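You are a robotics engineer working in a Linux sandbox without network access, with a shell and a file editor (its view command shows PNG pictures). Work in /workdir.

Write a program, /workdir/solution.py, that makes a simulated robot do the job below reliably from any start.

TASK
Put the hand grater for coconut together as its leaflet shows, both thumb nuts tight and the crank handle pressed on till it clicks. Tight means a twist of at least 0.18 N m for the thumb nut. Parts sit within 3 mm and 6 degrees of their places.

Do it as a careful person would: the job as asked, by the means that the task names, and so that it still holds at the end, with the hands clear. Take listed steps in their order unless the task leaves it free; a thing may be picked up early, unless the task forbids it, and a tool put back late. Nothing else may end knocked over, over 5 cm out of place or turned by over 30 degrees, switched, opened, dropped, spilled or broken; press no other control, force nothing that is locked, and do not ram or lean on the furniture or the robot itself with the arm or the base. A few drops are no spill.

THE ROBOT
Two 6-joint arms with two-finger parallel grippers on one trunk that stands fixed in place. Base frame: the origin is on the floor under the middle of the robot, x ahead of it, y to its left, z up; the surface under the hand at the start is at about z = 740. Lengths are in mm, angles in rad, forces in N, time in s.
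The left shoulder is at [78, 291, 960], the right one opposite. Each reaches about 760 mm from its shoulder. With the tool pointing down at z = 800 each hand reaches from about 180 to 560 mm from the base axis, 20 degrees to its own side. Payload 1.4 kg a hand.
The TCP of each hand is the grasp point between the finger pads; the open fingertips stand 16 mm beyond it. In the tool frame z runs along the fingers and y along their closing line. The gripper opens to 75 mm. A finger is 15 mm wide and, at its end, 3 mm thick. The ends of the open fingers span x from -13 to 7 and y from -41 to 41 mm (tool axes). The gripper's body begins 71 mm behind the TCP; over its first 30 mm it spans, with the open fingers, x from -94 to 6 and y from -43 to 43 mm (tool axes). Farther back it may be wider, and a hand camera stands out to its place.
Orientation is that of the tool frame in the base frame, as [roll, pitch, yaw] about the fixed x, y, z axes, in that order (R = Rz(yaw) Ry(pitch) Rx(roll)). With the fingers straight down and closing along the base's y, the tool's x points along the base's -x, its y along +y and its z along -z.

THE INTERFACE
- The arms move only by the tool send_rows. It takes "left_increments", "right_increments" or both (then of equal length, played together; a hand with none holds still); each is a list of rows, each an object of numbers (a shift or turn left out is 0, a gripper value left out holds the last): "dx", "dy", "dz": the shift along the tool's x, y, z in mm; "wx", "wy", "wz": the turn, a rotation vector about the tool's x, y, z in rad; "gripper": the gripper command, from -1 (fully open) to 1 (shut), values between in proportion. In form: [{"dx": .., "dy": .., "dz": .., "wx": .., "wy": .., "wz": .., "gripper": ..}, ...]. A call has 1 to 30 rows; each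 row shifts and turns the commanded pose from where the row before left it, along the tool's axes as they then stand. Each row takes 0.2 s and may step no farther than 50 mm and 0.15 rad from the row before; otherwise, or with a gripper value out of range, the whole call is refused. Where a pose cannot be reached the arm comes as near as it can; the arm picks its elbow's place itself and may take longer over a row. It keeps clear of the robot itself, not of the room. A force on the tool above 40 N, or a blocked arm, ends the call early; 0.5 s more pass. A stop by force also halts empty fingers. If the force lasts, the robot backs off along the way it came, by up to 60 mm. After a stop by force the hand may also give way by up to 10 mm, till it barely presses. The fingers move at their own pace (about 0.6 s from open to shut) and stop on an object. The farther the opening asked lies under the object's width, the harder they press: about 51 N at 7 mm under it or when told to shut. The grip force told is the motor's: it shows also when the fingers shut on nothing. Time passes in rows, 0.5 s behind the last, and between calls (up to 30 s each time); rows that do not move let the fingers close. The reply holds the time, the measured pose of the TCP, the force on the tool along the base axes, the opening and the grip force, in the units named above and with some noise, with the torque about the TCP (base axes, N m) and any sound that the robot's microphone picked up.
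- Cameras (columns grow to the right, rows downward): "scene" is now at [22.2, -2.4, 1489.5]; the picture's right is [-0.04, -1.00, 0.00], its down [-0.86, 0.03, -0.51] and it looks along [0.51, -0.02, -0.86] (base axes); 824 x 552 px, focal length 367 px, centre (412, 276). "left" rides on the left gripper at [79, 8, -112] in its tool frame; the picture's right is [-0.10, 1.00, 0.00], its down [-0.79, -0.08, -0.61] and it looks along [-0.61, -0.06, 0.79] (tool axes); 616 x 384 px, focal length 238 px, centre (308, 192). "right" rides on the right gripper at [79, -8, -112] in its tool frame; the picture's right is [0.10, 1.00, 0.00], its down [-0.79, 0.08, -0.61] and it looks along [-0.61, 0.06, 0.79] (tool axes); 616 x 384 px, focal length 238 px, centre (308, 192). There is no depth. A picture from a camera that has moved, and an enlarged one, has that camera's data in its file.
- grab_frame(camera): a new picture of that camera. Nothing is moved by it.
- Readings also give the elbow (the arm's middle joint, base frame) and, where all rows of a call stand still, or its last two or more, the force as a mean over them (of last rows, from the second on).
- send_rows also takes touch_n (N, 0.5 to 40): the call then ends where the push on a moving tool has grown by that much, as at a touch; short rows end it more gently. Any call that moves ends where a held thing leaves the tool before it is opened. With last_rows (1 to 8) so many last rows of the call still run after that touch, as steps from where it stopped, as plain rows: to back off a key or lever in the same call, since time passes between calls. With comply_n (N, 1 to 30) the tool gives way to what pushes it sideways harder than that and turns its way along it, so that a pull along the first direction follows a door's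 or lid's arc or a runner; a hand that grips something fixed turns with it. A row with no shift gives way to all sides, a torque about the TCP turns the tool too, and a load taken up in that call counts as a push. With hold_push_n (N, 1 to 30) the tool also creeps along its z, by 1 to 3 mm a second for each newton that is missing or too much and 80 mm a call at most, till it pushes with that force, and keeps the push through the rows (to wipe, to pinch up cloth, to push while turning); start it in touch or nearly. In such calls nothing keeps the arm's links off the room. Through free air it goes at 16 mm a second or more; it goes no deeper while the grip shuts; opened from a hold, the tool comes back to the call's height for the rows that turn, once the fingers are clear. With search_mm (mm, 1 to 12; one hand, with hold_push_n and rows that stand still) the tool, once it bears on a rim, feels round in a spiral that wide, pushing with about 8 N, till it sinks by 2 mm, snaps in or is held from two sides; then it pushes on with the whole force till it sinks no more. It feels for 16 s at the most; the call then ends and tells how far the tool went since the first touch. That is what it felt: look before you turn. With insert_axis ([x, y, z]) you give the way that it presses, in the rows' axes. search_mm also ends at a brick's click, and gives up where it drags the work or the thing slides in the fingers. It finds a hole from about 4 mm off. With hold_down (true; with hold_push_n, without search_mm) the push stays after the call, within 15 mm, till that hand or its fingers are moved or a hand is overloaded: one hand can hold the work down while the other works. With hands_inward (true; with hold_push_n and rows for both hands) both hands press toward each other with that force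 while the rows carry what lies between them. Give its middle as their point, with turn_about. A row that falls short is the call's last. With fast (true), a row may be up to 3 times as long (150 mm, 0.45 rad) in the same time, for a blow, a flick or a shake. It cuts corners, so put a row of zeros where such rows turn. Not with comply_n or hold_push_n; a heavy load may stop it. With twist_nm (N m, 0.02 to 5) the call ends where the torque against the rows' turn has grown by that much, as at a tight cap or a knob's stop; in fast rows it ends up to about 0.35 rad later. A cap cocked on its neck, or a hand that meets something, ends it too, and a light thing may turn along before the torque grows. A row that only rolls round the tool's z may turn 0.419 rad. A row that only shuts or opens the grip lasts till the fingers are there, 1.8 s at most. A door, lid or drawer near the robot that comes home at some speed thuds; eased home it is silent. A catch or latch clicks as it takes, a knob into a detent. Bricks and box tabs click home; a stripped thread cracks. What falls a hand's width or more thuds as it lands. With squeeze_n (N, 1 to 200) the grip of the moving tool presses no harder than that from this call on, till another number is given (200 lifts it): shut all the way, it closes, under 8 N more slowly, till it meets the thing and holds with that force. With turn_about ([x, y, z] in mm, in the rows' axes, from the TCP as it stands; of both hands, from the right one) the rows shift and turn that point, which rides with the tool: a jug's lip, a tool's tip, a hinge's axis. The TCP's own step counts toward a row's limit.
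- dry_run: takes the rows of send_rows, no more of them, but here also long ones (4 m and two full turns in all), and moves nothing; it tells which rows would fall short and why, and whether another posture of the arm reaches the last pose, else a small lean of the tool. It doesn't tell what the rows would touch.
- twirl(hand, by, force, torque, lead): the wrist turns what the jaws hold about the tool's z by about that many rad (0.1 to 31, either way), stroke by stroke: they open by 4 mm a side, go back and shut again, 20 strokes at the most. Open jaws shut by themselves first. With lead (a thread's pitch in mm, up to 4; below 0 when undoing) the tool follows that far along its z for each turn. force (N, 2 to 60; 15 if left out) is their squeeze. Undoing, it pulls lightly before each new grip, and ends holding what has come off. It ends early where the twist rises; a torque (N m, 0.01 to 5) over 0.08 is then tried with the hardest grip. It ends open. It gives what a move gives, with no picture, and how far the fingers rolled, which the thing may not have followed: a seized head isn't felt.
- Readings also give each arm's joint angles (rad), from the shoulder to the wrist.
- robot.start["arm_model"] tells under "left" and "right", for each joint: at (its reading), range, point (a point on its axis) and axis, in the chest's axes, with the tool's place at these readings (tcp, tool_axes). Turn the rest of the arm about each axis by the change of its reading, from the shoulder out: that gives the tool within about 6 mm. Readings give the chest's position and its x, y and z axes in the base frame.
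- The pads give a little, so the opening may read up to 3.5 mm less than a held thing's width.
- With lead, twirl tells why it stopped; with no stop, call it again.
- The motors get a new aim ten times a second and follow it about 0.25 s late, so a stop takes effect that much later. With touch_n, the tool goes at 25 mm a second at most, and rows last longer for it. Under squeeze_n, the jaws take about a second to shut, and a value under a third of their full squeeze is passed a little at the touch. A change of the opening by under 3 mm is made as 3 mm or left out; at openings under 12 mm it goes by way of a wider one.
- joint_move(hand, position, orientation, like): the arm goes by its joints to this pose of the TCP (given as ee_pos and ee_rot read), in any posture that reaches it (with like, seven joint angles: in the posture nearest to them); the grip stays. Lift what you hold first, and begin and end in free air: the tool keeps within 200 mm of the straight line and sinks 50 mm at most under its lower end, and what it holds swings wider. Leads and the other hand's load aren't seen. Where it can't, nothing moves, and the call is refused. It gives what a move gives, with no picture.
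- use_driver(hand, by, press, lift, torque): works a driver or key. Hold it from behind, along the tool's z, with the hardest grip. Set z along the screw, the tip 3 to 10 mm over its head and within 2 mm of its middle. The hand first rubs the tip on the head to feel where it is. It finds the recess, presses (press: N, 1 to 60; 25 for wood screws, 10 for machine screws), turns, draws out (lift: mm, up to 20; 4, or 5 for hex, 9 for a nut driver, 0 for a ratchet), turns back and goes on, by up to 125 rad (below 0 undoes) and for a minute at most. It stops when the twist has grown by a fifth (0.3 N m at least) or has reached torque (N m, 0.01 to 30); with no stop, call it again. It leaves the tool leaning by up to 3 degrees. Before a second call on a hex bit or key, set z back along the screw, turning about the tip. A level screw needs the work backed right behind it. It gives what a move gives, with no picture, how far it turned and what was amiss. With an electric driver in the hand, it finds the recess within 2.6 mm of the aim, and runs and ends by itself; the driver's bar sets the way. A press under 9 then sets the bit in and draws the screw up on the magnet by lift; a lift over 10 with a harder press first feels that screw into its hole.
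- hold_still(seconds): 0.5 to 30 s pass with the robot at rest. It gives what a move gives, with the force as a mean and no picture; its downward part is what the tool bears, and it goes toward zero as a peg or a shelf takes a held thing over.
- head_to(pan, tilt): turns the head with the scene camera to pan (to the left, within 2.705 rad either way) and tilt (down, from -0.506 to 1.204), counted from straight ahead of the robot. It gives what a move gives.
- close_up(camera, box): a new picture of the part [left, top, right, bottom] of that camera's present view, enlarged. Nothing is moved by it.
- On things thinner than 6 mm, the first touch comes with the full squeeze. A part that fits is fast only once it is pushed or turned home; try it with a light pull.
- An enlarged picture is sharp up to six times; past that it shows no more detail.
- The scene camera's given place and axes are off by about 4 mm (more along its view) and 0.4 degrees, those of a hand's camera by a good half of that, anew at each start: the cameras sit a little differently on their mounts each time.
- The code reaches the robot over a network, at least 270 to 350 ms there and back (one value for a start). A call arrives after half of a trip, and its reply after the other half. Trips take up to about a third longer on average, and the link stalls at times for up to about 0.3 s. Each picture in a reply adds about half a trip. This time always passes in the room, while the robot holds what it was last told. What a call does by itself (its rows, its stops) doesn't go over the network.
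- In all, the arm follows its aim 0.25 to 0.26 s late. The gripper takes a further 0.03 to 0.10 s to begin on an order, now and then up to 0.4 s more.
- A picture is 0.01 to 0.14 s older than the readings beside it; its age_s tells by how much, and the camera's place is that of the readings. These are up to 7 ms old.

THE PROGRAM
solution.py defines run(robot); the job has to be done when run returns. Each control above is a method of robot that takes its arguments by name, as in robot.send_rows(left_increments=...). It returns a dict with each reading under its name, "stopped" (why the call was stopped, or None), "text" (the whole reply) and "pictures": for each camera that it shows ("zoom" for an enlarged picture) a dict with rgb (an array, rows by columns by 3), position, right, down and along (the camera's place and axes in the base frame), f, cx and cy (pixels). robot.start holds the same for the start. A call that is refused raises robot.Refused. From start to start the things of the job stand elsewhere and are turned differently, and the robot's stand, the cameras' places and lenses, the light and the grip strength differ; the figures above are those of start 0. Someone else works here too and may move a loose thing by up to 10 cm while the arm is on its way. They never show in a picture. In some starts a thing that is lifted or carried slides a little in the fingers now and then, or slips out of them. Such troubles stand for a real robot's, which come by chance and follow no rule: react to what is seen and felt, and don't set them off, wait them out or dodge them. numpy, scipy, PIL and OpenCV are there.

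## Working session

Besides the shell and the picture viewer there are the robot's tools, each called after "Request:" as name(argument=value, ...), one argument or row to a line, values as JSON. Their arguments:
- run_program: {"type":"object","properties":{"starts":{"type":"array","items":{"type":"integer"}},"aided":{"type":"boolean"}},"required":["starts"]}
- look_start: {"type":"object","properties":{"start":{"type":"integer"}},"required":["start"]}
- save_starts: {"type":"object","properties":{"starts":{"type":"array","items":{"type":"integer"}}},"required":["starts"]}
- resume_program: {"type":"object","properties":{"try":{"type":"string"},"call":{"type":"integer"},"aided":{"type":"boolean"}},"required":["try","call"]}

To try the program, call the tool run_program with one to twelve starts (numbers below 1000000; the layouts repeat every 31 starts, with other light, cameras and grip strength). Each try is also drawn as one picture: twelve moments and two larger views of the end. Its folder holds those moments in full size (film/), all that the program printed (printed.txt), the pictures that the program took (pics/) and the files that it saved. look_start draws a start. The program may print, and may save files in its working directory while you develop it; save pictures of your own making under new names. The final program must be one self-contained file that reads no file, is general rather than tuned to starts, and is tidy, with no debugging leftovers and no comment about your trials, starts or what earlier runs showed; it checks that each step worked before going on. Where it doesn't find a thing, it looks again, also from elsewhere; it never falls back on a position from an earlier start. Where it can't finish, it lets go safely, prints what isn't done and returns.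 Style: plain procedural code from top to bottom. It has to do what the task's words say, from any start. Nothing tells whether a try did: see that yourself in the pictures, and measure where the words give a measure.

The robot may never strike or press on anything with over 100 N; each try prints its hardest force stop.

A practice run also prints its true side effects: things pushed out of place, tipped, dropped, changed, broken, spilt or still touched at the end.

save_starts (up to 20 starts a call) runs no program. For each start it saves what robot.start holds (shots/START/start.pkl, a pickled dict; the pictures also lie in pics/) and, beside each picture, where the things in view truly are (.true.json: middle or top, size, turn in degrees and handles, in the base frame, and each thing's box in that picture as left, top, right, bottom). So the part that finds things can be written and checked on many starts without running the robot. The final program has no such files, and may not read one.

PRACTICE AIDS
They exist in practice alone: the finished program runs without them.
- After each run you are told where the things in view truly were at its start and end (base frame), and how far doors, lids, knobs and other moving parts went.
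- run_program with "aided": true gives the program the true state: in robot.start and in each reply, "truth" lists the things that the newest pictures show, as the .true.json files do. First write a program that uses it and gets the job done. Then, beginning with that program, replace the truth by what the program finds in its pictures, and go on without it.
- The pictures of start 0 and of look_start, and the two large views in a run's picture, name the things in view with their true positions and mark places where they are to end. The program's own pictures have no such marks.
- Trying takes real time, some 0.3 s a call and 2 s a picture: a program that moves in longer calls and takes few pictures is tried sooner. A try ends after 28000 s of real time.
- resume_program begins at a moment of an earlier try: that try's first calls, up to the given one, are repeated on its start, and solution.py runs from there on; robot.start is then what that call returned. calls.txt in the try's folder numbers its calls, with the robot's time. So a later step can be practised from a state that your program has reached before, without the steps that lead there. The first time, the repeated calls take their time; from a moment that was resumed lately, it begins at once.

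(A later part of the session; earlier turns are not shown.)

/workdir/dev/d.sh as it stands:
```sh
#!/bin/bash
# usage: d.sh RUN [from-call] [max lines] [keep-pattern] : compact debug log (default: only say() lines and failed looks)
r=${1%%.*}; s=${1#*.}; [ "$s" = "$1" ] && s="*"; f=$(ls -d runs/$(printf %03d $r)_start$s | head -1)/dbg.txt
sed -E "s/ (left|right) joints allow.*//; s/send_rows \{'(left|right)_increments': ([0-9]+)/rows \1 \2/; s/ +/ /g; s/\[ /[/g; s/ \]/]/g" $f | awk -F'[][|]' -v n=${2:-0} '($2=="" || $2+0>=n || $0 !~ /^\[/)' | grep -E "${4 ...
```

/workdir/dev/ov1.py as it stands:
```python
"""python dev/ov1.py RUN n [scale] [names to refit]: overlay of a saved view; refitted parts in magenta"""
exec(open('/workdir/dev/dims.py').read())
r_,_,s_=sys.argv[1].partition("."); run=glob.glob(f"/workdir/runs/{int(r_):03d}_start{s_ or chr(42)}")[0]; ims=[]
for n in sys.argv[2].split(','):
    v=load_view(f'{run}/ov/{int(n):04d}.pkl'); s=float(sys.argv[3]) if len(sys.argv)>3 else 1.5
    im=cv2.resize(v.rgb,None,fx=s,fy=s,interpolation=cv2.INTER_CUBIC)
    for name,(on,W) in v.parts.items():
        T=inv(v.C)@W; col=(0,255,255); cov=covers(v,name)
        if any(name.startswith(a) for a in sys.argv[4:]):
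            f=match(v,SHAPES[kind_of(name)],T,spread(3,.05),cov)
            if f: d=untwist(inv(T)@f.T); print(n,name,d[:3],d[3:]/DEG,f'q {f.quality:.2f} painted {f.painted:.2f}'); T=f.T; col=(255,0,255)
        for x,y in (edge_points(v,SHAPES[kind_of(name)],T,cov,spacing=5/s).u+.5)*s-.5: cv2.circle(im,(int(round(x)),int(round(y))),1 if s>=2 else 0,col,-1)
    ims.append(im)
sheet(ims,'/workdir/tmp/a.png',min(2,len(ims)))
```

Request:
run_program(
  starts=[33,35,36,38,39,40,41,43,44,45,47,48],
  aided=true,
)

```text
start 33: the program ran to its end; ended at 1701 s after 716 calls; force stops 0; side effects: none; picture: runs/048_start33/film.png
truly, at the start (base frame, mm): grater frame middle [545.0, 35.0, 812.0], turned 175.0 degrees; catch pan middle [365.0, 284.0, 758.0], turned -172.0 degrees; bearing block middle [422.0, 175.0, 762.0], turned 88.0 degrees; bearing block middle [312.0, 57.0, 762.0], turned 11.0 degrees; pinned roller middle [388.0, 56.0, 763.0], turned 180.0 degrees; feed hopper middle [563.0, 221.0, 765.0], turned -98.0 degrees; wooden pusher middle [465.0, -124.0, 781.0], turned 35.0 degrees; crank handle middle [340.0, -107.0, 753.0], turned 11.0 degrees; thumb nut middle [314.0, -34.0, 754.0], turned -9.0 degrees; thumb nut middle [442.0, -204.0, 754.0], turned -147.0 degrees; coconut milk brick middle [343.0, -320.0, 758.0], turned 2.0 degrees; pandan paste box middle [438.0, -315.0, 757.0], turned -87.0 degrees; shipping label middle [553.0, -310.0, 815.0], turned -90.0 degrees; flour box middle [363.0, -410.0, 760.0], turned 0.0 degrees
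truly, at the end (base frame, mm): grater frame middle [427.0, 24.0, 812.0], turned 169.0 degrees; catch pan middle [428.0, 24.0, 776.0], turned 169.0 degrees; bearing block middle [368.0, 35.0, 844.0], turned -11.0 degrees; bearing block middle [487.0, 13.0, 844.0], turned -11.0 degrees; pinned roller middle [440.0, 22.0, 840.0], turned -101.0 degrees; feed hopper middle [428.0, 23.0, 893.0], turned 169.0 degrees; wooden pusher middle [427.0, 22.0, 915.0], turned -11.0 degrees; crank handle middle [550.0, 21.0, 858.0], turned 79.0 degrees; thumb nut middle [358.0, -19.0, 885.0], turned -69.0 degrees; thumb nut middle [497.0, 66.0, 885.0], turned 125.0 degrees; flour box middle [363.0, -410.0, 760.0], turned 0.0 degrees; brown carton left bottom flap middle [343.0, -565.0, 749.0], turned to 0.0 degrees (shut 90.0, open 0.0); coconut milk brick middle [343.0, -320.0, 758.0], turned 2.0 degrees; brown carton front bottom flap middle [339.0, -600.0, 742.0], turned to 0.0 degrees (shut 90.0, open 0.0); brown carton left wall middle [433.0, -565.0, 749.0], turned to 2.0 degrees (shut 90.0, open 0.0); brown carton middle [433.0, -600.0, 742.0], turned -90.0 degrees
truly, parts that move: brown carton left bottom flap turns from 90 (shut) to 0 (open) degrees: 0 at the start, 0 to 0 on the way, 0 at the end; brown carton front bottom flap turns from 90 (shut) to 0 (open) degrees: 0 at the start, 0 to 0 on the way, 0 at the end; brown carton left wall turns from 90 (shut) to 0 (open) degrees: 2 at the start, 2 to 2 on the way, 2 at the end; brown carton left top flap turns from 90 (shut) to 0 (open) degrees: 0 at the start, 0 to 0 on the way, 0 at the end; brown carton back bottom flap turns from 90 (shut) to 0 (open) degrees: 0 at the start, 0 to 0 on the way, 0 at the end
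nut 2: the right camera does not find the nut 2
nut 2: no grip takes the nut 2 to its place
nut 2: no grip takes the nut 2 to its place
crank: the right camera does not find the crank
pusher: the right camera does not find the pusher
The grater is put together.

start 35: the program ran to its end; ended at 1279 s after 596 calls; force stops 0; side effects: none; picture: runs/048_start35/film.png
truly, at the start (base frame, mm): grater frame middle [550.0, -235.0, 812.0], turned -90.0 degrees; catch pan middle [345.0, -13.0, 758.0], turned 84.0 degrees; bearing block middle [302.0, -106.0, 762.0], turned 96.0 degrees; bearing block middle [350.0, -298.0, 762.0], turned -176.0 degrees; pinned roller middle [415.0, -227.0, 763.0], turned -176.0 degrees; feed hopper middle [538.0, -33.0, 765.0], turned -172.0 degrees; wooden pusher middle [462.0, -446.0, 781.0], turned -94.0 degrees; crank handle middle [366.0, -415.0, 753.0], turned -1.0 degrees; thumb nut middle [325.0, -168.0, 754.0], turned 88.0 degrees; thumb nut middle [334.0, -519.0, 754.0], turned 137.0 degrees; coconut milk brick middle [343.0, -620.0, 758.0], turned 2.0 degrees; pandan paste box middle [438.0, -615.0, 757.0], turned -87.0 degrees
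truly, at the end (base frame, mm): grater frame middle [489.0, -223.0, 812.0], turned -83.0 degrees; catch pan middle [488.0, -223.0, 776.0], turned 97.0 degrees; bearing block middle [497.0, -283.0, 844.0], turned 98.0 degrees; bearing block middle [481.0, -163.0, 844.0], turned -82.0 degrees; pinned roller middle [490.0, -236.0, 840.0], turned -172.0 degrees; feed hopper middle [489.0, -224.0, 893.0], turned -83.0 degrees; wooden pusher middle [489.0, -224.0, 915.0], turned 97.0 degrees; crank handle middle [506.0, -343.0, 813.0], turned 8.0 degrees; thumb nut middle [426.0, -171.0, 885.0], turned 63.0 degrees; thumb nut middle [551.0, -276.0, 885.0], turned 141.0 degrees; coconut milk brick middle [343.0, -620.0, 758.0], turned 2.0 degrees; pandan paste box middle [438.0, -615.0, 757.0], turned -87.0 degrees; flour box middle [363.0, -710.0, 760.0], turned 0.0 degrees; shipping label middle [553.0, -610.0, 815.0], turned -90.0 degrees
nut 2: the right camera does not find the nut 2
The grater is put together.

start 36: the program ran to its end; ended at 1238 s after 562 calls; force stops 0; side effects: none; picture: runs/048_start36/film.png
truly, at the start (base frame, mm): grater frame middle [534.0, -2.0, 812.0], turned -98.0 degrees; catch pan middle [352.0, 279.0, 758.0], turned -90.0 degrees; bearing block middle [294.0, 158.0, 762.0], turned 2.0 degrees; bearing block middle [297.0, 78.0, 762.0], turned -101.0 degrees; pinned roller middle [394.0, 70.0, 763.0], turned 180.0 degrees; feed hopper middle [569.0, 247.0, 765.0], turned -89.0 degrees; wooden pusher middle [610.0, -165.0, 781.0], turned -84.0 degrees; crank handle middle [415.0, -208.0, 753.0], turned -20.0 degrees; thumb nut middle [462.0, 175.0, 754.0], turned -105.0 degrees; thumb nut middle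 [360.0, -103.0, 754.0], turned 7.0 degrees; flour box middle [363.0, -410.0, 760.0], turned 0.0 degrees; coconut milk brick middle [343.0, -320.0, 758.0], turned 2.0 degrees; brown carton left bottom flap middle [343.0, -565.0, 749.0], turned to 0.0 degrees (shut 90.0, open 0.0); brown carton front bottom flap middle [339.0, -600.0, 742.0], turned to 0.0 degrees (shut 90.0, open 0.0); pandan paste box middle [438.0, -315.0, 757.0], turned -87.0 degrees; brown carton left wall middle [433.0, -565.0, 749.0], turned to 2.0 degrees (shut 90.0, open 0.0)
truly, at the end (base frame, mm): grater frame middle [442.0, -15.0, 812.0], turned -103.0 degrees; catch pan middle [441.0, -14.0, 776.0], turned -103.0 degrees; bearing block middle [429.0, -73.0, 844.0], turned -103.0 degrees; pinned roller middle [439.0, -27.0, 840.0], turned 167.0 degrees; feed hopper middle [441.0, -15.0, 893.0], turned -103.0 degrees; wooden pusher middle [440.0, -15.0, 915.0], turned -103.0 degrees; crank handle middle [417.0, -132.0, 813.0], turned -12.0 degrees; thumb nut middle [402.0, 56.0, 885.0], turned 44.0 degrees; thumb nut middle [483.0, -85.0, 885.0], turned 52.0 degrees; flour box middle [363.0, -410.0, 760.0], turned 0.0 degrees; brown carton left bottom flap middle [343.0, -565.0, 749.0], turned to 0.0 degrees (shut 90.0, open 0.0); coconut milk brick middle [343.0, -320.0, 758.0], turned 2.0 degrees; brown carton front bottom flap middle [339.0, -600.0, 742.0], turned to 0.0 degrees (shut 90.0, open 0.0); brown carton left wall middle [433.0, -565.0, 749.0], turned to 2.0 degrees (shut 90.0, open 0.0); brown carton middle [433.0, -600.0, 742.0], turned -90.0 degrees; pandan paste box middle [438.0, -315.0, 757.0], turned -87.0 degrees
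truly, parts that move: brown carton left bottom flap turns from 90 (shut) to 0 (open) degrees: 0 at the start, 0 to 0 on the way, 0 at the end; brown carton front bottom flap turns from 90 (shut) to 0 (open) degrees: 0 at the start, 0 to 0 on the way, 0 at the end; brown carton left wall turns from 90 (shut) to 0 (open) degrees: 2 at the start, 2 to 2 on the way, 2 at the end
pan: the right camera does not find the pan
The grater is put together.

start 38: the program ran to its end; ended at 1324 s after 581 calls; force stops 0; side effects: none; picture: runs/048_start38/film.png
truly, at the start (base frame, mm): grater frame middle [627.0, 98.0, 812.0], turned -39.0 degrees; catch pan middle [264.0, 152.0, 758.0], turned -40.0 degrees; bearing block middle [355.0, 106.0, 762.0], turned -23.0 degrees; bearing block middle [319.0, 30.0, 762.0], turned -33.0 degrees; pinned roller middle [480.0, 22.0, 763.0], turned -141.0 degrees; feed hopper middle [456.0, 229.0, 765.0], turned -45.0 degrees; wooden pusher middle [672.0, -107.0, 781.0], turned -146.0 degrees; crank handle middle [594.0, -167.0, 753.0], turned 42.0 degrees; thumb nut middle [408.0, -4.0, 754.0], turned 132.0 degrees; thumb nut middle [482.0, -121.0, 754.0], turned 41.0 degrees
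truly, at the end (base frame, mm): grater frame middle [484.0, 103.0, 812.0], turned -49.0 degrees; catch pan middle [484.0, 102.0, 776.0], turned -49.0 degrees; bearing block middle [523.0, 57.0, 844.0], turned -49.0 degrees; pinned roller middle [493.0, 91.0, 840.0], turned -139.0 degrees; feed hopper middle [484.0, 103.0, 893.0], turned -49.0 degrees; wooden pusher middle [672.0, -107.0, 781.0], turned -146.0 degrees; crank handle middle [594.0, -167.0, 753.0], turned 42.0 degrees; thumb nut middle [565.0, 93.0, 885.0], turned 174.0 degrees; thumb nut middle [404.0, 112.0, 885.0], turned 36.0 degrees; door lever middle [467.0, 766.0, 1021.0], turned to -0.0 degrees (shut 0.0, open 40.0)
truly, parts that move: door lever turns from 0 (shut) to 40 (open) degrees: -0 at the start, -0 to -0 on the way, -0 at the end; light switch rocker turns from -7 (shut) to 7 (open) degrees: 7 at the start, 7 to 7 on the way, 7 at the end
crank: no grip takes the crank to its place
crank: no grip takes the crank to its place
crank: no grip takes the crank to its place
crank: no grip takes the crank to its place
crank: no grip takes the crank to its place
crank: no grip takes the crank to its place
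crank: no grip takes the crank to its place
crank: no grip takes the crank to its place
the crank could not be fitted
Not done: crank, pusher

start 39: the program ran to its end; ended at 1278 s after 572 calls; force stops 0; side effects: none; picture: runs/048_start39/film.png
truly, at the start (base frame, mm): grater frame middle [573.0, 10.0, 812.0], turned -90.0 degrees; catch pan middle [409.0, 219.0, 758.0], turned 80.0 degrees; bearing block middle [341.0, 117.0, 762.0], turned 17.0 degrees; bearing block middle [370.0, 52.0, 762.0], turned 56.0 degrees; pinned roller middle [444.0, 20.0, 763.0], turned -180.0 degrees; feed hopper middle [593.0, 218.0, 765.0], turned 89.0 degrees; wooden pusher middle [505.0, -148.0, 781.0], turned -80.0 degrees; crank handle middle [385.0, -171.0, 753.0], turned 0.0 degrees; thumb nut middle [353.0, -98.0, 754.0], turned 0.0 degrees; thumb nut middle [472.0, -268.0, 754.0], turned 99.0 degrees; coconut milk brick middle [393.0, -370.0, 758.0], turned 2.0 degrees; pandan paste box middle [488.0, -365.0, 757.0], turned -87.0 degrees; shipping label middle [603.0, -360.0, 815.0], turned -90.0 degrees; flour box middle [413.0, -460.0, 760.0], turned 0.0 degrees
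truly, at the end (base frame, mm): grater frame middle [441.0, -6.0, 812.0], turned -98.0 degrees; catch pan middle [440.0, -5.0, 776.0], turned 82.0 degrees; bearing block middle [433.0, -66.0, 844.0], turned -97.0 degrees; bearing block middle [449.0, 55.0, 844.0], turned 83.0 degrees; pinned roller middle [439.0, -18.0, 840.0], turned 173.0 degrees; feed hopper middle [441.0, -5.0, 893.0], turned 82.0 degrees; wooden pusher middle [439.0, -6.0, 915.0], turned -98.0 degrees; thumb nut middle [488.0, -72.0, 885.0], turned 110.0 degrees; thumb nut middle [394.0, 61.0, 885.0], turned 105.0 degrees; flour box middle [413.0, -460.0, 760.0], turned 0.0 degrees; coconut milk brick middle [393.0, -370.0, 758.0], turned 2.0 degrees; brown carton left bottom flap middle [393.0, -615.0, 749.0], turned to 0.0 degrees (shut 90.0, open 0.0); brown carton front bottom flap middle [389.0, -650.0, 742.0], turned to 0.0 degrees (shut 90.0, open 0.0); pandan paste box middle [488.0, -365.0, 757.0], turned -87.0 degrees; brown carton left wall middle [483.0, -615.0, 749.0], turned to 2.0 degrees (shut 90.0, open 0.0)
truly, parts that move: brown carton left bottom flap turns from 90 (shut) to 0 (open) degrees: 0 at the start, 0 to 0 on the way, 0 at the end; brown carton front bottom flap turns from 90 (shut) to 0 (open) degrees: 0 at the start, 0 to 0 on the way, 0 at the end; brown carton left wall turns from 90 (shut) to 0 (open) degrees: 2 at the start, 2 to 2 on the way, 2 at the end
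The grater is put together.

start 40: the program ran to its end; ended at 1129 s after 494 calls; force stops 0; side effects: none; picture: runs/048_start40/film.png
truly, at the start (base frame, mm): grater frame middle [494.0, -94.0, 812.0], turned -100.0 degrees; catch pan middle [338.0, 222.0, 758.0], turned -89.0 degrees; bearing block middle [247.0, 129.0, 762.0], turned 28.0 degrees; bearing block middle [261.0, -42.0, 762.0], turned -161.0 degrees; pinned roller middle [338.0, 50.0, 763.0], turned 171.0 degrees; feed hopper middle [513.0, 147.0, 765.0], turned 70.0 degrees; wooden pusher middle [325.0, -267.0, 781.0], turned -4.0 degrees; crank handle middle [274.0, -177.0, 753.0], turned -4.0 degrees; thumb nut middle [360.0, -139.0, 754.0], turned -140.0 degrees; thumb nut middle [468.0, -267.0, 754.0], turned 69.0 degrees; coconut milk brick middle [293.0, -370.0, 758.0], turned 2.0 degrees; pandan paste box middle [388.0, -365.0, 757.0], turned -87.0 degrees; shipping label middle [503.0, -360.0, 815.0], turned -90.0 degrees; label feeder middle [529.0, -360.0, 777.0], turned -90.0 degrees; flour box middle [313.0, -460.0, 760.0], turned 0.0 degrees
truly, at the end (base frame, mm): grater frame middle [494.0, -94.0, 812.0], turned -100.0 degrees; catch pan middle [493.0, -94.0, 776.0], turned -101.0 degrees; bearing block middle [504.0, -34.0, 844.0], turned -100.0 degrees; bearing block middle [483.0, -154.0, 844.0], turned 80.0 degrees; pinned roller middle [492.0, -107.0, 840.0], turned 170.0 degrees; feed hopper middle [494.0, -94.0, 893.0], turned 80.0 degrees; wooden pusher middle [492.0, -95.0, 915.0], turned 80.0 degrees; crank handle middle [472.0, -212.0, 813.0], turned 170.0 degrees; thumb nut middle [450.0, -25.0, 885.0], turned -156.0 degrees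; thumb nut middle [537.0, -163.0, 885.0], turned 114.0 degrees; flour box middle [313.0, -460.0, 760.0], turned 0.0 degrees; coconut milk brick middle [293.0, -370.0, 758.0], turned 2.0 degrees; brown carton left bottom flap middle [293.0, -615.0, 749.0], turned to 0.0 degrees (shut 90.0, open 0.0); pandan paste box middle [388.0, -365.0, 757.0], turned -87.0 degrees; brown carton front bottom flap middle [289.0, -650.0, 742.0], turned to 0.0 degrees (shut 90.0, open 0.0); brown carton left wall middle [383.0, -615.0, 749.0], turned to 2.0 degrees (shut 90.0, open 0.0)
truly, parts that move: brown carton left bottom flap turns from 90 (shut) to 0 (open) degrees: 0 at the start, 0 to 0 on the way, 0 at the end; brown carton front bottom flap turns from 90 (shut) to 0 (open) degrees: 0 at the start, 0 to 0 on the way, 0 at the end; brown carton left wall turns from 90 (shut) to 0 (open) degrees: 2 at the start, 2 to 2 on the way, 2 at the end; brown carton left top flap turns from 90 (shut) to 0 (open) degrees: 0 at the start, 0 to 0 on the way, 0 at the end
The grater is put together.

start 41: the program ran to its end; ended at 1151 s after 530 calls; force stops 0; side effects: none; picture: runs/048_start41/film.png
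truly, at the start (base frame, mm): grater frame middle [480.0, 383.0, 812.0], turned -48.0 degrees; catch pan middle [177.0, 438.0, 758.0], turned -36.0 degrees; bearing block middle [210.0, 308.0, 762.0], turned -63.0 degrees; bearing block middle [315.0, 164.0, 762.0], turned 134.0 degrees; pinned roller middle [345.0, 305.0, 763.0], turned -141.0 degrees; feed hopper middle [344.0, 526.0, 765.0], turned -140.0 degrees; wooden pusher middle [523.0, 196.0, 781.0], turned -42.0 degrees; crank handle middle [410.0, 125.0, 753.0], turned 22.0 degrees; thumb nut middle [489.0, 74.0, 754.0], turned -6.0 degrees; thumb nut middle [560.0, 77.0, 754.0], turned 131.0 degrees; coconut milk brick middle [575.0, -19.0, 758.0], turned 47.0 degrees; flour box middle [653.0, -69.0, 760.0], turned 45.0 degrees; brown carton left bottom flap middle [748.0, -192.0, 749.0], turned to 0.0 degrees (shut 90.0, open 0.0); brown carton front bottom flap middle [770.0, -220.0, 742.0], turned to 0.0 degrees (shut 90.0, open 0.0); pandan paste box middle [639.0, 52.0, 757.0], turned -42.0 degrees
truly, at the end (base frame, mm): grater frame middle [480.0, 383.0, 812.0], turned -48.0 degrees; catch pan middle [481.0, 383.0, 776.0], turned 132.0 degrees; bearing block middle [520.0, 339.0, 844.0], turned 132.0 degrees; bearing block middle [439.0, 428.0, 844.0], turned 132.0 degrees; pinned roller middle [489.0, 374.0, 840.0], turned -138.0 degrees; feed hopper middle [479.0, 383.0, 893.0], turned 132.0 degrees; wooden pusher middle [478.0, 382.0, 915.0], turned 132.0 degrees; crank handle middle [558.0, 292.0, 813.0], turned -138.0 degrees; thumb nut middle [561.0, 375.0, 885.0], turned 1.0 degrees; thumb nut middle [399.0, 391.0, 885.0], turned 152.0 degrees
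truly, parts that move: brown carton left bottom flap turns from 90 (shut) to 0 (open) degrees: 0 at the start, 0 to 0 on the way, 0 at the end; brown carton front bottom flap turns from 90 (shut) to 0 (open) degrees: 0 at the start, 0 to 0 on the way, 0 at the end; light switch rocker turns from -7 (shut) to 7 (open) degrees: 7 at the start, 7 to 7 on the way, 7 at the end; brown carton left wall turns from 90 (shut) to 0 (open) degrees: 2 at the start, 2 to 2 on the way, 2 at the end
block 2: the left camera does not find the block 2
The grater is put together.

start 43: the program ran to its end; ended at 307 s after 174 calls; force stops 0; side effects: none; picture: runs/048_start43/film.png
truly, at the start (base frame, mm): grater frame middle [573.0, 410.0, 812.0], turned -90.0 degrees; catch pan middle [399.0, 627.0, 758.0], turned -90.0 degrees; bearing block middle [356.0, 414.0, 762.0], turned -144.0 degrees; bearing block middle [337.0, 301.0, 762.0], turned -93.0 degrees; pinned roller middle [429.0, 447.0, 763.0], turned 180.0 degrees; feed hopper middle [575.0, 621.0, 765.0], turned -92.0 degrees; wooden pusher middle [504.0, 143.0, 781.0], turned -153.0 degrees; crank handle middle [393.0, 217.0, 753.0], turned -8.0 degrees; thumb nut middle [631.0, 238.0, 754.0], turned -72.0 degrees; thumb nut middle [474.0, 259.0, 754.0], turned -92.0 degrees; brown carton front bottom flap middle [389.0, -250.0, 742.0], turned to 0.0 degrees (shut 90.0, open 0.0); brown carton left bottom flap middle [393.0, -215.0, 749.0], turned to 0.0 degrees (shut 90.0, open 0.0); brown carton middle [483.0, -250.0, 742.0], turned -90.0 degrees; brown carton back bottom flap middle [389.0, -420.0, 752.0], turned to 0.0 degrees (shut 90.0, open 0.0); brown carton left wall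 middle [483.0, -215.0, 749.0], turned to 2.0 degrees (shut 90.0, open 0.0); brown carton back wall middle [483.0, -420.0, 752.0], turned to 178.0 degrees (shut 90.0, open 0.0)
truly, at the end (base frame, mm): grater frame middle [573.0, 410.0, 812.0], turned -90.0 degrees; catch pan middle [573.0, 410.0, 776.0], turned -89.0 degrees; bearing block middle [356.0, 414.0, 762.0], turned -144.0 degrees; bearing block middle [337.0, 301.0, 762.0], turned -93.0 degrees; pinned roller middle [429.0, 447.0, 763.0], turned 180.0 degrees; feed hopper middle [575.0, 621.0, 765.0], turned -92.0 degrees; wooden pusher middle [504.0, 143.0, 781.0], turned -153.0 degrees; crank handle middle [393.0, 217.0, 753.0], turned -8.0 degrees; thumb nut middle [474.0, 259.0, 754.0], turned -92.0 degrees; brown carton back bottom flap middle [389.0, -420.0, 752.0], turned to 0.0 degrees (shut 90.0, open 0.0); brown carton right bottom flap middle [393.0, -455.0, 745.0], turned to -0.0 degrees (shut 90.0, open 0.0); brown carton back wall middle [483.0, -420.0, 752.0], turned to 178.0 degrees (shut 90.0, open 0.0); brown carton front bottom flap middle [389.0, -250.0, 742.0], turned to 0.0 degrees (shut 90.0, open 0.0); brown carton left bottom flap middle [393.0, -215.0, 749.0], turned to 0.0 degrees (shut 90.0, open 0.0)
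truly, parts that move: brown carton front bottom flap turns from 90 (shut) to 0 (open) degrees: 0 at the start, 0 to 0 on the way, 0 at the end; brown carton left bottom flap turns from 90 (shut) to 0 (open) degrees: 0 at the start, 0 to 0 on the way, 0 at the end; brown carton back bottom flap turns from 90 (shut) to 0 (open) degrees: 0 at the start, 0 to 0 on the way, 0 at the end; brown carton left wall turns from 90 (shut) to 0 (open) degrees: 2 at the start, 2 to 2 on the way, 2 at the end; brown carton back wall turns from 90 (shut) to 0 (open) degrees: 178 at the start, 178 to 178 on the way, 178 at the end; brown carton left top flap turns from 90 (shut) to 0 (open) degrees: 0 at the start, 0 to 0 on the way, 0 at the end; brown carton back top flap turns from 90 (shut) to 0 (open) degrees: 0 at the start, 0 to 0 on the way, 0 at the end; brown carton right bottom flap turns from 90 (shut) to 0 (open) degrees: -0 at the start, -0 to -0 on the way, -0 at the end
pan: the pan is not in the middle
pan: the left camera does not find the pan
pan: the left camera does not find the pan
pan: the left camera does not find the pan
pan: the left camera does not find the pan
pan: the left camera does not find the pan
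pan: the left camera does not find the pan
pan: the left camera does not find the pan
the pan could not be fitted
Not done: pan, frame, block 1, block 2, frame, roller, hopper, nut 1, nut 2, crank, pusher

start 44: the program ran to its end; ended at 1250 s after 529 calls; force stops 0; side effects: none; picture: runs/048_start44/film.png
truly, at the start (base frame, mm): grater frame middle [546.0, -24.0, 812.0], turned -91.0 degrees; catch pan middle [385.0, 170.0, 758.0], turned -83.0 degrees; bearing block middle [300.0, 67.0, 762.0], turned 49.0 degrees; bearing block middle [303.0, -12.0, 762.0], turned -36.0 degrees; pinned roller middle [411.0, -50.0, 763.0], turned 176.0 degrees; feed hopper middle [544.0, 173.0, 765.0], turned -90.0 degrees; wooden pusher middle [535.0, -252.0, 781.0], turned 167.0 degrees; crank handle middle [335.0, -229.0, 753.0], turned 20.0 degrees; thumb nut middle [546.0, -170.0, 754.0], turned 0.0 degrees; thumb nut middle [446.0, -312.0, 754.0], turned -73.0 degrees; flour box middle [363.0, -510.0, 760.0], turned 0.0 degrees; coconut milk brick middle [343.0, -420.0, 758.0], turned 2.0 degrees; brown carton left bottom flap middle [343.0, -665.0, 749.0], turned to 0.0 degrees (shut 90.0, open 0.0); pandan paste box middle [438.0, -415.0, 757.0], turned -87.0 degrees; brown carton front bottom flap middle [339.0, -700.0, 742.0], turned to 0.0 degrees (shut 90.0, open 0.0); brown carton left wall middle [433.0, -665.0, 749.0], turned to 2.0 degrees (shut 90.0, open 0.0)
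truly, at the end (base frame, mm): grater frame middle [419.0, -32.0, 812.0], turned -97.0 degrees; catch pan middle [420.0, -32.0, 776.0], turned -97.0 degrees; bearing block middle [413.0, -92.0, 844.0], turned -96.0 degrees; pinned roller middle [418.0, -44.0, 840.0], turned 174.0 degrees; feed hopper middle [419.0, -31.0, 893.0], turned -96.0 degrees; wooden pusher middle [418.0, -30.0, 915.0], turned -96.0 degrees; crank handle middle [405.0, -151.0, 813.0], turned 173.0 degrees; thumb nut middle [371.0, 34.0, 885.0], turned -10.0 degrees; thumb nut middle [467.0, -97.0, 885.0], turned -68.0 degrees; coconut milk brick middle [343.0, -420.0, 758.0], turned 2.0 degrees; flour box middle [363.0, -510.0, 760.0], turned 0.0 degrees; brown carton left bottom flap middle [343.0, -665.0, 749.0], turned to 0.0 degrees (shut 90.0, open 0.0); pandan paste box middle [438.0, -415.0, 757.0], turned -87.0 degrees; brown carton front bottom flap middle [339.0, -700.0, 742.0], turned to 0.0 degrees (shut 90.0, open 0.0); brown carton left wall middle [433.0, -665.0, 749.0], turned to 2.0 degrees (shut 90.0, open 0.0); shipping label middle [553.0, -410.0, 815.0], turned -90.0 degrees
truly, parts that move: brown carton left bottom flap turns from 90 (shut) to 0 (open) degrees: 0 at the start, 0 to 0 on the way, 0 at the end; brown carton front bottom flap turns from 90 (shut) to 0 (open) degrees: 0 at the start, 0 to 0 on the way, 0 at the end; brown carton left wall turns from 90 (shut) to 0 (open) degrees: 2 at the start, 2 to 2 on the way, 2 at the end
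hopper: the left arm stopped: out of reach
The grater is put together.

start 45: the program ran to its end; ended at 1058 s after 463 calls; force stops 0; side effects: none; picture: runs/048_start45/film.png
truly, at the start (base frame, mm): grater frame middle [482.0, 214.0, 812.0], turned -94.0 degrees; catch pan middle [310.0, 425.0, 758.0], turned -119.0 degrees; bearing block middle [264.0, 319.0, 762.0], turned -84.0 degrees; bearing block middle [255.0, 257.0, 762.0], turned -37.0 degrees; pinned roller middle [336.0, 237.0, 763.0], turned -179.0 degrees; feed hopper middle [506.0, 407.0, 765.0], turned -91.0 degrees; wooden pusher middle [542.0, -11.0, 781.0], turned -84.0 degrees; crank handle middle [305.0, 53.0, 753.0], turned -25.0 degrees; thumb nut middle [441.0, 29.0, 754.0], turned 30.0 degrees; thumb nut middle [272.0, 181.0, 754.0], turned -82.0 degrees; coconut milk brick middle [293.0, -170.0, 758.0], turned 2.0 degrees; pandan paste box middle [388.0, -165.0, 757.0], turned -87.0 degrees; shipping label middle [503.0, -160.0, 815.0], turned -90.0 degrees; flour box middle [313.0, -260.0, 760.0], turned 0.0 degrees; label feeder middle [529.0, -160.0, 777.0], turned -90.0 degrees; grater leaflet middle [696.0, 254.0, 873.0], turned -87.0 degrees
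truly, at the end (base frame, mm): grater frame middle [482.0, 214.0, 812.0], turned -94.0 degrees; catch pan middle [481.0, 213.0, 776.0], turned 86.0 degrees; bearing block middle [486.0, 275.0, 844.0], turned -93.0 degrees; bearing block middle [478.0, 154.0, 844.0], turned -93.0 degrees; pinned roller middle [481.0, 201.0, 840.0], turned 177.0 degrees; feed hopper middle [483.0, 214.0, 893.0], turned 86.0 degrees; wooden pusher middle [482.0, 213.0, 915.0], turned -93.0 degrees; crank handle middle [475.0, 94.0, 813.0], turned -3.0 degrees; thumb nut middle [430.0, 277.0, 885.0], turned -139.0 degrees; thumb nut middle [533.0, 151.0, 885.0], turned -143.0 degrees; brown carton left bottom flap middle [293.0, -415.0, 749.0], turned to 0.0 degrees (shut 90.0, open 0.0); brown carton front bottom flap middle [289.0, -450.0, 742.0], turned to 0.0 degrees (shut 90.0, open 0.0); brown carton back bottom flap middle [289.0, -620.0, 752.0], turned to 0.0 degrees (shut 90.0, open 0.0); brown carton left wall middle [383.0, -415.0, 749.0], turned to 2.0 degrees (shut 90.0, open 0.0); flour box middle [313.0, -260.0, 760.0], turned 0.0 degrees; brown carton back wall middle [383.0, -620.0, 752.0], turned to 178.0 degrees (shut 90.0, open 0.0)
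truly, parts that move: brown carton left bottom flap turns from 90 (shut) to 0 (open) degrees: 0 at the start, 0 to 0 on the way, 0 at the end; brown carton front bottom flap turns from 90 (shut) to 0 (open) degrees: 0 at the start, 0 to 0 on the way, 0 at the end; brown carton left wall turns from 90 (shut) to 0 (open) degrees: 2 at the start, 2 to 2 on the way, 2 at the end; brown carton back wall turns from 90 (shut) to 0 (open) degrees: 178 at the start, 178 to 178 on the way, 178 at the end; brown carton back bottom flap turns from 90 (shut) to 0 (open) degrees: 0 at the start, 0 to 0 on the way, 0 at the end; brown carton left top flap turns from 90 (shut) to 0 (open) degrees: 0 at the start, 0 to 0 on the way, 0 at the end; brown carton front top flap turns from 90 (shut) to 0 (open) degrees: 0 at the start, 0 to 0 on the way, 0 at the end
The grater is put together.

start 47: the program ran to its end; ended at 1109 s after 494 calls; force stops 0; side effects: none; picture: runs/048_start47/film.png
truly, at the start (base frame, mm): grater frame middle [501.0, 196.0, 812.0], turned -89.0 degrees; catch pan middle [321.0, 431.0, 758.0], turned -97.0 degrees; bearing block middle [269.0, 333.0, 762.0], turned -54.0 degrees; bearing block middle [254.0, 210.0, 762.0], turned -52.0 degrees; pinned roller middle [356.0, 244.0, 763.0], turned 169.0 degrees; feed hopper middle [513.0, 395.0, 765.0], turned -89.0 degrees; wooden pusher middle [315.0, -60.0, 781.0], turned -92.0 degrees; crank handle middle [280.0, 53.0, 753.0], turned -40.0 degrees; thumb nut middle [409.0, 3.0, 754.0], turned 145.0 degrees; thumb nut middle [541.0, -4.0, 754.0], turned -174.0 degrees; coconut milk brick middle [293.0, -170.0, 758.0], turned 2.0 degrees; pandan paste box middle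 [388.0, -165.0, 757.0], turned -87.0 degrees; shipping label middle [503.0, -160.0, 815.0], turned -90.0 degrees; flour box middle [313.0, -260.0, 760.0], turned 0.0 degrees; label feeder middle [529.0, -160.0, 777.0], turned -90.0 degrees
truly, at the end (base frame, mm): grater frame middle [454.0, 186.0, 812.0], turned -95.0 degrees; catch pan middle [454.0, 187.0, 776.0], turned 84.0 degrees; bearing block middle [458.0, 247.0, 844.0], turned -94.0 degrees; pinned roller middle [453.0, 173.0, 840.0], turned 176.0 degrees; feed hopper middle [454.0, 186.0, 893.0], turned 85.0 degrees; wooden pusher middle [454.0, 184.0, 915.0], turned -95.0 degrees; crank handle middle [441.0, 66.0, 813.0], turned 176.0 degrees; thumb nut middle [404.0, 250.0, 885.0], turned -164.0 degrees; thumb nut middle [504.0, 122.0, 885.0], turned 132.0 degrees; brown carton left bottom flap middle [293.0, -415.0, 749.0], turned to 0.0 degrees (shut 90.0, open 0.0); brown carton front bottom flap middle [289.0, -450.0, 742.0], turned to 0.0 degrees (shut 90.0, open 0.0); brown carton back bottom flap middle [289.0, -620.0, 752.0], turned to 0.0 degrees (shut 90.0, open 0.0); brown carton left wall middle [383.0, -415.0, 749.0], turned to 2.0 degrees (shut 90.0, open 0.0); brown carton middle [383.0, -450.0, 742.0], turned -90.0 degrees; brown carton back wall middle [383.0, -620.0, 752.0], turned to 178.0 degrees (shut 90.0, open 0.0); flour box middle [313.0, -260.0, 760.0], turned 0.0 degrees
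truly, parts that move: brown carton left bottom flap turns from 90 (shut) to 0 (open) degrees: 0 at the start, 0 to 0 on the way, 0 at the end; brown carton front bottom flap turns from 90 (shut) to 0 (open) degrees: 0 at the start, 0 to 0 on the way, 0 at the end; brown carton left wall turns from 90 (shut) to 0 (open) degrees: 2 at the start, 2 to 2 on the way, 2 at the end; brown carton back wall turns from 90 (shut) to 0 (open) degrees: 178 at the start, 178 to 178 on the way, 178 at the end; brown carton back bottom flap turns from 90 (shut) to 0 (open) degrees: 0 at the start, 0 to 0 on the way, 0 at the end; brown carton left top flap turns from 90 (shut) to 0 (open) degrees: 0 at the start, 0 to 0 on the way, 0 at the end; brown carton front top flap turns from 90 (shut) to 0 (open) degrees: 0 at the start, 0 to 0 on the way, 0 at the end
The grater is put together.

start 48: the program ran to its end; ended at 1220 s after 567 calls; force stops 0; side effects: none; picture: runs/048_start48/film.png
truly, at the start (base frame, mm): grater frame middle [458.0, -70.0, 812.0], turned -100.0 degrees; catch pan middle [238.0, 165.0, 758.0], turned -7.0 degrees; bearing block middle [334.0, 146.0, 762.0], turned 96.0 degrees; bearing block middle [208.0, -73.0, 762.0], turned 18.0 degrees; pinned roller middle [305.0, -27.0, 763.0], turned -179.0 degrees; feed hopper middle [455.0, 142.0, 765.0], turned -101.0 degrees; wooden pusher middle [450.0, -246.0, 781.0], turned -110.0 degrees; crank handle middle [231.0, -220.0, 753.0], turned 1.0 degrees; thumb nut middle [367.0, -250.0, 754.0], turned -110.0 degrees; thumb nut middle [294.0, -295.0, 754.0], turned 82.0 degrees; shipping label middle [453.0, -410.0, 815.0], turned -90.0 degrees; pandan paste box middle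 [338.0, -415.0, 757.0], turned -87.0 degrees; coconut milk brick middle [243.0, -420.0, 758.0], turned 2.0 degrees; label feeder middle [479.0, -410.0, 777.0], turned -90.0 degrees; flour box middle [263.0, -510.0, 760.0], turned 0.0 degrees; grater leaflet middle [679.0, -74.0, 873.0], turned -90.0 degrees
truly, at the end (base frame, mm): grater frame middle [458.0, -70.0, 812.0], turned -100.0 degrees; catch pan middle [457.0, -70.0, 776.0], turned -100.0 degrees; pinned roller middle [456.0, -83.0, 840.0], turned 170.0 degrees; feed hopper middle [457.0, -70.0, 893.0], turned -100.0 degrees; wooden pusher middle [458.0, -69.0, 915.0], turned 81.0 degrees; crank handle middle [435.0, -188.0, 813.0], turned 170.0 degrees; thumb nut middle [414.0, -1.0, 885.0], turned -75.0 degrees; thumb nut middle [501.0, -139.0, 885.0], turned -108.0 degrees; flour box middle [263.0, -510.0, 760.0], turned 0.0 degrees; coconut milk brick middle [243.0, -420.0, 758.0], turned 2.0 degrees; pandan paste box middle [338.0, -415.0, 757.0], turned -87.0 degrees; shipping label middle [453.0, -410.0, 815.0], turned -90.0 degrees; brown carton left bottom flap middle [243.0, -665.0, 749.0], turned to 0.0 degrees (shut 90.0, open 0.0); brown carton left wall middle [333.0, -665.0, 749.0], turned to 2.0 degrees (shut 90.0, open 0.0); brown carton front bottom flap middle [239.0, -700.0, 742.0], turned to 0.0 degrees (shut 90.0, open 0.0); label feeder middle [479.0, -410.0, 777.0], turned -90.0 degrees
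truly, parts that move: brown carton left bottom flap turns from 90 (shut) to 0 (open) degrees: 0 at the start, 0 to 0 on the way, 0 at the end; brown carton left wall turns from 90 (shut) to 0 (open) degrees: 2 at the start, 2 to 2 on the way, 2 at the end; brown carton front bottom flap turns from 90 (shut) to 0 (open) degrees: 0 at the start, 0 to 0 on the way, 0 at the end
pan: the left camera does not find the pan
The grater is put together.
```

```bash
cd /workdir; for s in 33 38 43; do echo == $s; dev/d.sh 48.$s 0 60 "TROUBLE|PLAN|MOVE|TOW|CHECKP|pan (bef|aft)|nudge" | cut -c1-150 | awk '!s[$0]++' | head -42; done
```

```text
== 33
[52|74] CHECKPOINT 52 parts
[52|74] PLAN pan left 1.61 [-1.88 63.7 28.32 0. 2.79 0.] [0. -53. 22.5 0. 0. 3.14]
[85|134] nudge left 1.4596468852861617 [0. 3.59 20.77 2.03 -2.03 0.36]
[89|147] pan before [-0.72 -49.38 21.45 -0.2 -5.05 -179.84]
[106|186] pan after [0. 0.13 18.01 0. -0.02 179.3]
[107|188] CHECKPOINT 107 pan
[107|188] TOW right [-135. 0. 0.] ['roller', 'block 2', 'nut 1'] [60. 51.53 110.71 1.82 1.82 -0.66] 1.8 593.3694290668517 470.2618234216537
[107|188] MOVE roller left 1.33 [0. 0. 0. 0. 3.14 0.] [380. 240. 0.7]
[129|236] TOW right [-135. 0. 0.] ['block 2', 'nut 1'] [60. 51.53 110.71 1.82 1.82 -0.66] 1.8 593.3106771386896 470.12614337837874
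[129|236] MOVE block 2 right 0.98 [-0. -16. 33. 2.22 -2.22 -0.] [340. -200. -0.35]
[151|278] TOW left [-120. 15. 0.] ['nut 1'] [60. -48.71 113.53 -1.7 -1.7 -0.79] 1.9 593.0509957696588 476.7180693391038
[151|278] MOVE nut 1 left 1.96 [1. 1.73 21. 2.72 1.57 0.] [340. 300. -2.79]
[174|328] TOW right [-135. 0. 0.] [] [60. 51.53 110.71 1.82 1.82 -0.66] 1.8 593.3953746314369 470.2306310738984
[199|372] nudge left 0.5900153875777909 [0. 4.75 19.8 2.13 2.13 -0.19]
[205|391] pan before [-2.8 -1.63 17.81 0.01 -0.14 179.06]
[218|417] pan after [-0.43 -0.11 17.88 -0. -0.17 179.35]
[219|420] CHECKPOINT 219 frame
[219|420] PLAN block 1 left 0.32 [0. 15.97 32.65 2.13 2.13 -0.19] [60. 0. 82. 0. 0. 3.14]
[250|483] CHECKPOINT 250 block 1
[250|483] MOVE block 2 right 1.31 [-0. -16. 33. 2.22 -2.22 -0.] [340. -200. -0.35]
[272|523] PLAN block 2 left 3.03 [-0. -12.47 31.71 1.82 1.82 -0.66] [-60. 0. 82. 0. 0. 3.14]
[298|582] CHECKPOINT 298 block 2
[298|582] CHECKPOINT 298 frame
[298|582] PLAN roller left 1.85 [0.07 0. -0.52 0. 2.88 0.] [0. 0. 100. 0. 0. 3.14]
[324|634] CHECKPOINT 324 roller
[324|634] PLAN hopper left 1.25 [0. 1.88 35.32 2.03 2.03 -0.36] [0. 0. 128. 0. 0. 3.14]
[352|686] CHECKPOINT 352 hopper
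[352|686] PLAN nut 1 left 0.69 [1. 1.73 21. 2.72 1.57 0.] [60. 55. 137. 0. 0. 2.88]
[429|959] CHECKPOINT 429 nut 1
[429|959] PLAN nut 2 right 3.28 [-1.37 0.37 19.59 0.31 2.34 -0.13] [-60. -55. 137. -0. -0. -1.83]
[447|995] TROUBLE nut 2 the right camera does not find the nut 2 
[450|998] TROUBLE nut 2 no grip takes the nut 2 to its place 
[452|1029] TROUBLE nut 2 no grip takes the nut 2 to its place 
[469|1100] MOVE nut 2 right 5.98 [-8.02 -2.15 26.66 -0.3 2.25 0.14] [340. -200. -1.05]
[490|1142] PLAN nut 2 left 1.48 [-1.73 0. 20. 0. 2.62 0.] [-60. -55. 137. 0. 0. 2.36]
[605|1491] CHECKPOINT 605 nut 2
[605|1491] PLAN crank right 2.75 [21.7 5.93 -22.27 1.58 -1.58 0.91] [-88. 0. 100. 0. 2.72 1.57]
[608|1499] TROUBLE crank the right camera does not find the crank 
[619|1520] MOVE crank right 4.73 [50.66 10.18 -55. -0.27 -2.08 2.08] [317.92 -108.18 -1.4]
[640|1554] PLAN crank right 1.92 [21.7 7.53 -24.64 1.34 -1.34 1.12] [-88. 0. 100. 0. 2.9 1.2]
[675|1624] CHECKPOINT 675 crank
[675|1624] PLAN pusher right 1.27 [-1.22 -1.22 72. -1.01 2.44 0.27] [0. 0. 5.5 0. 0. 0.]
== 38
[52|71] CHECKPOINT 52 parts
[52|71] TOW right [-195. 45. 0.] ['hopper', 'pan', 'block 1', 'roller'] [60. 51.29 110.47 1.7 1.7 -0.79] 1.5 666.5217598995425 466.73931265477
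[52|71] MOVE hopper left 2.87 [1.97 0. 35.65 3.13 0. -0.27] [500. 360. 2.79]
[74|108] TOW right [-150. 15. 0.] ['block 1', 'roller'] [60. 51.29 110.47 1.7 1.7 -0.79] 1.3 666.328029800528 518.5513559088182
[74|108] MOVE block 1 left 1.02 [-0. -16. 33. 2.22 -2.22 -0.] [320. 240. -2.09]
[95|146] TOW right [-150. 15. 0.] ['roller'] [60. 51.29 110.47 1.7 1.7 -0.79] 1.3 666.7492693278691 519.0035007973906
[95|146] MOVE roller left 3.67 [0.07 0. -0.52 0. 2.88 0.] [420. -60. -0.35]
[116|181] TOW right [-150. 15. 0.] [] [60. 51.29 110.47 1.7 1.7 -0.79] 1.3 667.0100809752065 519.2393258751131
[141|226] TOW right [-45. 30. 0.] [] [60. 51.53 110.71 1.82 1.82 -0.66] 1.7 569.2771968014657 517.0850000978137
[160|256] TOW left [-30. 0. 0.] [] [60. 48.27 113. 1.93 -1.93 0.52] 0.7 554.2662796985585 526.2478209488463
[179|293] PLAN pan right 1.89 [1.97 63.7 29.35 3.13 0. 0.27] [0. 44.27 26.4 -0.14 0. -0.]
[213|360] nudge left 0.7167272183019595 [0. 4.75 19.8 2.13 2.13 -0.19]
[218|376] pan before [2.08 40.3 21.14 2.7 -0.04 0.06]
[233|406] pan after [-0.04 0.41 17.81 -0.09 -0.02 0.14]
[234|408] CHECKPOINT 234 pan
[234|408] CHECKPOINT 234 frame
[234|408] PLAN block 1 left 0.36 [0. 12. 33. 2.22 -2.22 0.] [60. 0. 82. 0. 0. 3.14]
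[263|464] CHECKPOINT 263 block 1
[263|464] PLAN block 2 left 1.22 [0. 12.12 33.68 2.03 -2.03 0.36] [-60. 0. 82. 0. 0. -0.]
[291|515] CHECKPOINT 291 block 2
[291|515] TOW left [-60. 30. 0.] ['nut 2'] [60. 48.71 113.53 1.7 -1.7 0.79] 2.0 537.0541977941181 470.25665548552894
[291|515] MOVE nut 2 right 1.94 [0.52 -1.93 21. 2.49 -1.91 0.] [240. 100. 0.]
[313|562] CHECKPOINT 313 frame
[313|562] PLAN roller left 2.94 [0.07 0. -0.52 0. 2.88 0.] [0. 0. 100. 0. 0. 3.14]
[344|622] CHECKPOINT 344 roller
[344|622] PLAN hopper left 0.44 [1.88 0. 35.32 3.09 0. -0.55] [0. 0. 128. 0. 0. 0.]
[374|675] CHECKPOINT 374 hopper
[374|675] PLAN nut 1 right 1.37 [-1.67 -0.45 20. -0.34 2.6 0.09] [60. 55. 137. -0. -0. -1.83]
[452|932] CHECKPOINT 452 nut 1
[452|932] PLAN nut 2 left 1.61 [0. 1.73 20. 1.93 1.93 -0.52] [-60. -55. 137. 0. 0. -1.05]
[577|1277] CHECKPOINT 577 nut 2
[577|1277] TROUBLE crank no grip takes the crank to its place 
[580|1290] TROUBLE crank no grip takes the crank to its place 
== 43
[75|100] CHECKPOINT 75 parts
[75|100] PLAN pan left 1.55 [-23.97 63.7 28.65 0. 2.97 0.] [0. 44.27 26.4 -0.14 0. -0.]
[105|158] nudge left 0.8294328539963433 [0. 8.57 20.04 1.98 1.98 -0.44]
[109|169] pan before [-3.94 42.7 22.36 1.54 0.69 0.53]
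[122|196] pan after [-0.71 -0.53 17.62 -0.57 0.02 0.76]
[123|199] TROUBLE pan the pan is not in the middle 
[126|203] nudge left 0.8083317534957053 [0. 7.35 20.09 2.03 2.03 -0.36]
[128|206] TROUBLE pan the left camera does not find the pan 
[133|215] nudge left 0.80238244394027 [0. 7.35 20.09 2.03 2.03 -0.36]
[135|221] TROUBLE pan the left camera does not find the pan 
[140|230] nudge left 0.7996612166695449 [0. 8.57 20.04 1.98 1.98 -0.44]
[142|236] TROUBLE pan the left camera does not find the pan 
[147|245] nudge left 1.0382039405429602 [0. 8.57 20.04 1.98 1.98 -0.44]
[149|252] TROUBLE pan the left camera does not find the pan 
[154|261] nudge left 1.2057506405071172 [0. 8.57 20.04 1.98 1.98 -0.44]
[156|268] TROUBLE pan the left camera does not find the pan 
[161|276] nudge left 1.3265056047541477 [0. 8.57 20.04 1.98 1.98 -0.44]
[163|283] TROUBLE pan the left camera does not find the pan 
[168|292] nudge left 1.4533192530564036 [0. 7.35 20.09 2.03 2.03 -0.36]
[170|298] TROUBLE pan the left camera does not find the pan 
```

```bash
cd /workdir; dev/d.sh 48.43 108 24 "look|pan " | cut -c1-170; python dev/ov1.py 48.43 122,128,132,135 1
```

```text
[109|169] look left ('pan', 'frame') ok=True f=346 2.6s corr 0.5mm 0.16deg fra 284/77/81/1.0 hop 132/85/64/1.6 pan 352/61/98/1.2 nut1 48/79/83/0.8
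[109|169] pan before [-3.94 42.7 22.36 1.54 0.69 0.53]
[111|173] look left ('pan', 'frame') ok=False f=343 1.5s corr 2.2mm 0.22deg fra 270/78/83/1.8 hop 134/85/67/1.3 pan 348/56/98/1.6! nut1 46/81/65/1.0
[111|173] pan [-3.94 42.71 22.42 1.55 0.69 0.51] friction 2.0 tip [-0.06 7.28 27.79]
[113|178] look left ('pan', 'frame') ok=True f=238 2.1s corr 1.8mm 0.29deg fra 458/78/87/1.0 hop 192/80/71/0.6 pan 294/68/99/1.8
[113|178] pan [-0.31 12.41 20.44 1.93 0.03 0.6] friction 1.4 tip [-0.72 6.7 28.84]
[115|183] look left ('pan', 'frame') ok=True f=238 1.5s corr 0.7mm 0.03deg fra 450/74/97/0.6 hop 82/84/49/0.2 pan 261/67/100/1.3
[115|183] pan [0.57 -2.66 17.89 -0.05 -0.01 0.63] friction 1.4 tip [-1.86 -0.46 28.93]
[117|187] look left ('pan', 'frame') ok=True f=238 1.7s corr 0.8mm 0.15deg fra 475/73/97/0.7 hop 116/81/63/0.2 pan 282/71/89/1.4
[117|187] pan [0.96 2.64 18.1 0.05 0.01 0.67] friction 0.8 tip [-3.53 -0.86 28.13]
[119|192] look left ('pan', 'frame') ok=True f=238 2.5s corr 1.3mm 0.23deg fra 471/73/97/1.7 hop 113/81/61/0.8 pan 278/65/94/1.2
[119|192] pan [-0.66 0.59 17.89 -0.02 -0.01 0.78] friction 0.9 tip [-2.28 0.17 28.78]
[122|196] look left ('pan', 'frame') ok=True f=238 1.6s corr 2.3mm 0.22deg fra 498/76/97/1.8 hop 128/80/71/0.4 pan 267/68/98/0.8
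[122|196] pan after [-0.71 -0.53 17.62 -0.57 0.02 0.76]
[123|199] TROUBLE pan the pan is not in the middle 
[128|206] look left ('pan', 'frame') ok=False f=306 1.6s corr 1.3mm 0.07deg fra 605/76/96/1.3 hop 149/76/100/0.4 pan 283/52/100/1.4!
[128|206] TROUBLE pan the left camera does not find the pan 
[133|215] look left ('pan',) ok=True f=724 2.1s corr 1.4mm 0.21deg fra 631/73/100/0.9 hop 60/75/72/0.4 pan 404/67/99/1.3 rol 44/80/50/0.4
[135|221] look left ('pan', 'frame') ok=False f=306 1.6s corr 1.8mm 0.26deg fra 593/74/96/1.1 hop 162/77/100/0.4 pan 274/46/100/1.1!
[135|221] TROUBLE pan the left camera does not find the pan 
[140|230] look left ('pan',) ok=True f=724 1.9s corr 1.3mm 0.37deg fra 627/74/100/0.8 hop 61/73/74/0.4 pan 402/68/99/0.6 rol 46/77/52/0.3
[142|236] look left ('pan', 'frame') ok=False f=305 1.5s corr 2.0mm 0.45deg fra 590/74/94/1.1 hop 172/74/100/0.5 pan 269/54/99/0.9!
[142|236] TROUBLE pan the left camera does not find the pan 
[147|245] look left ('pan',) ok=True f=724 2.2s corr 1.2mm 0.48deg fra 623/74/100/1.0 hop 61/74/72/0.4 pan 398/64/99/2.3 rol 45/80/40/0.4Traceback (most recent call last):
  File "/workdir/dev/ov1.py", line 5, in <module>
    v=load_view(f'{run}/ov/{int(n):04d}.pkl'); s=float(sys.argv[3]) if len(sys.argv)>3 else 1.5
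  File "<string>", line 5, in load_view
FileNotFoundError: [Errno 2] No such file or directory: '/workdir/runs/048_start43/ov/0132.pkl'
```

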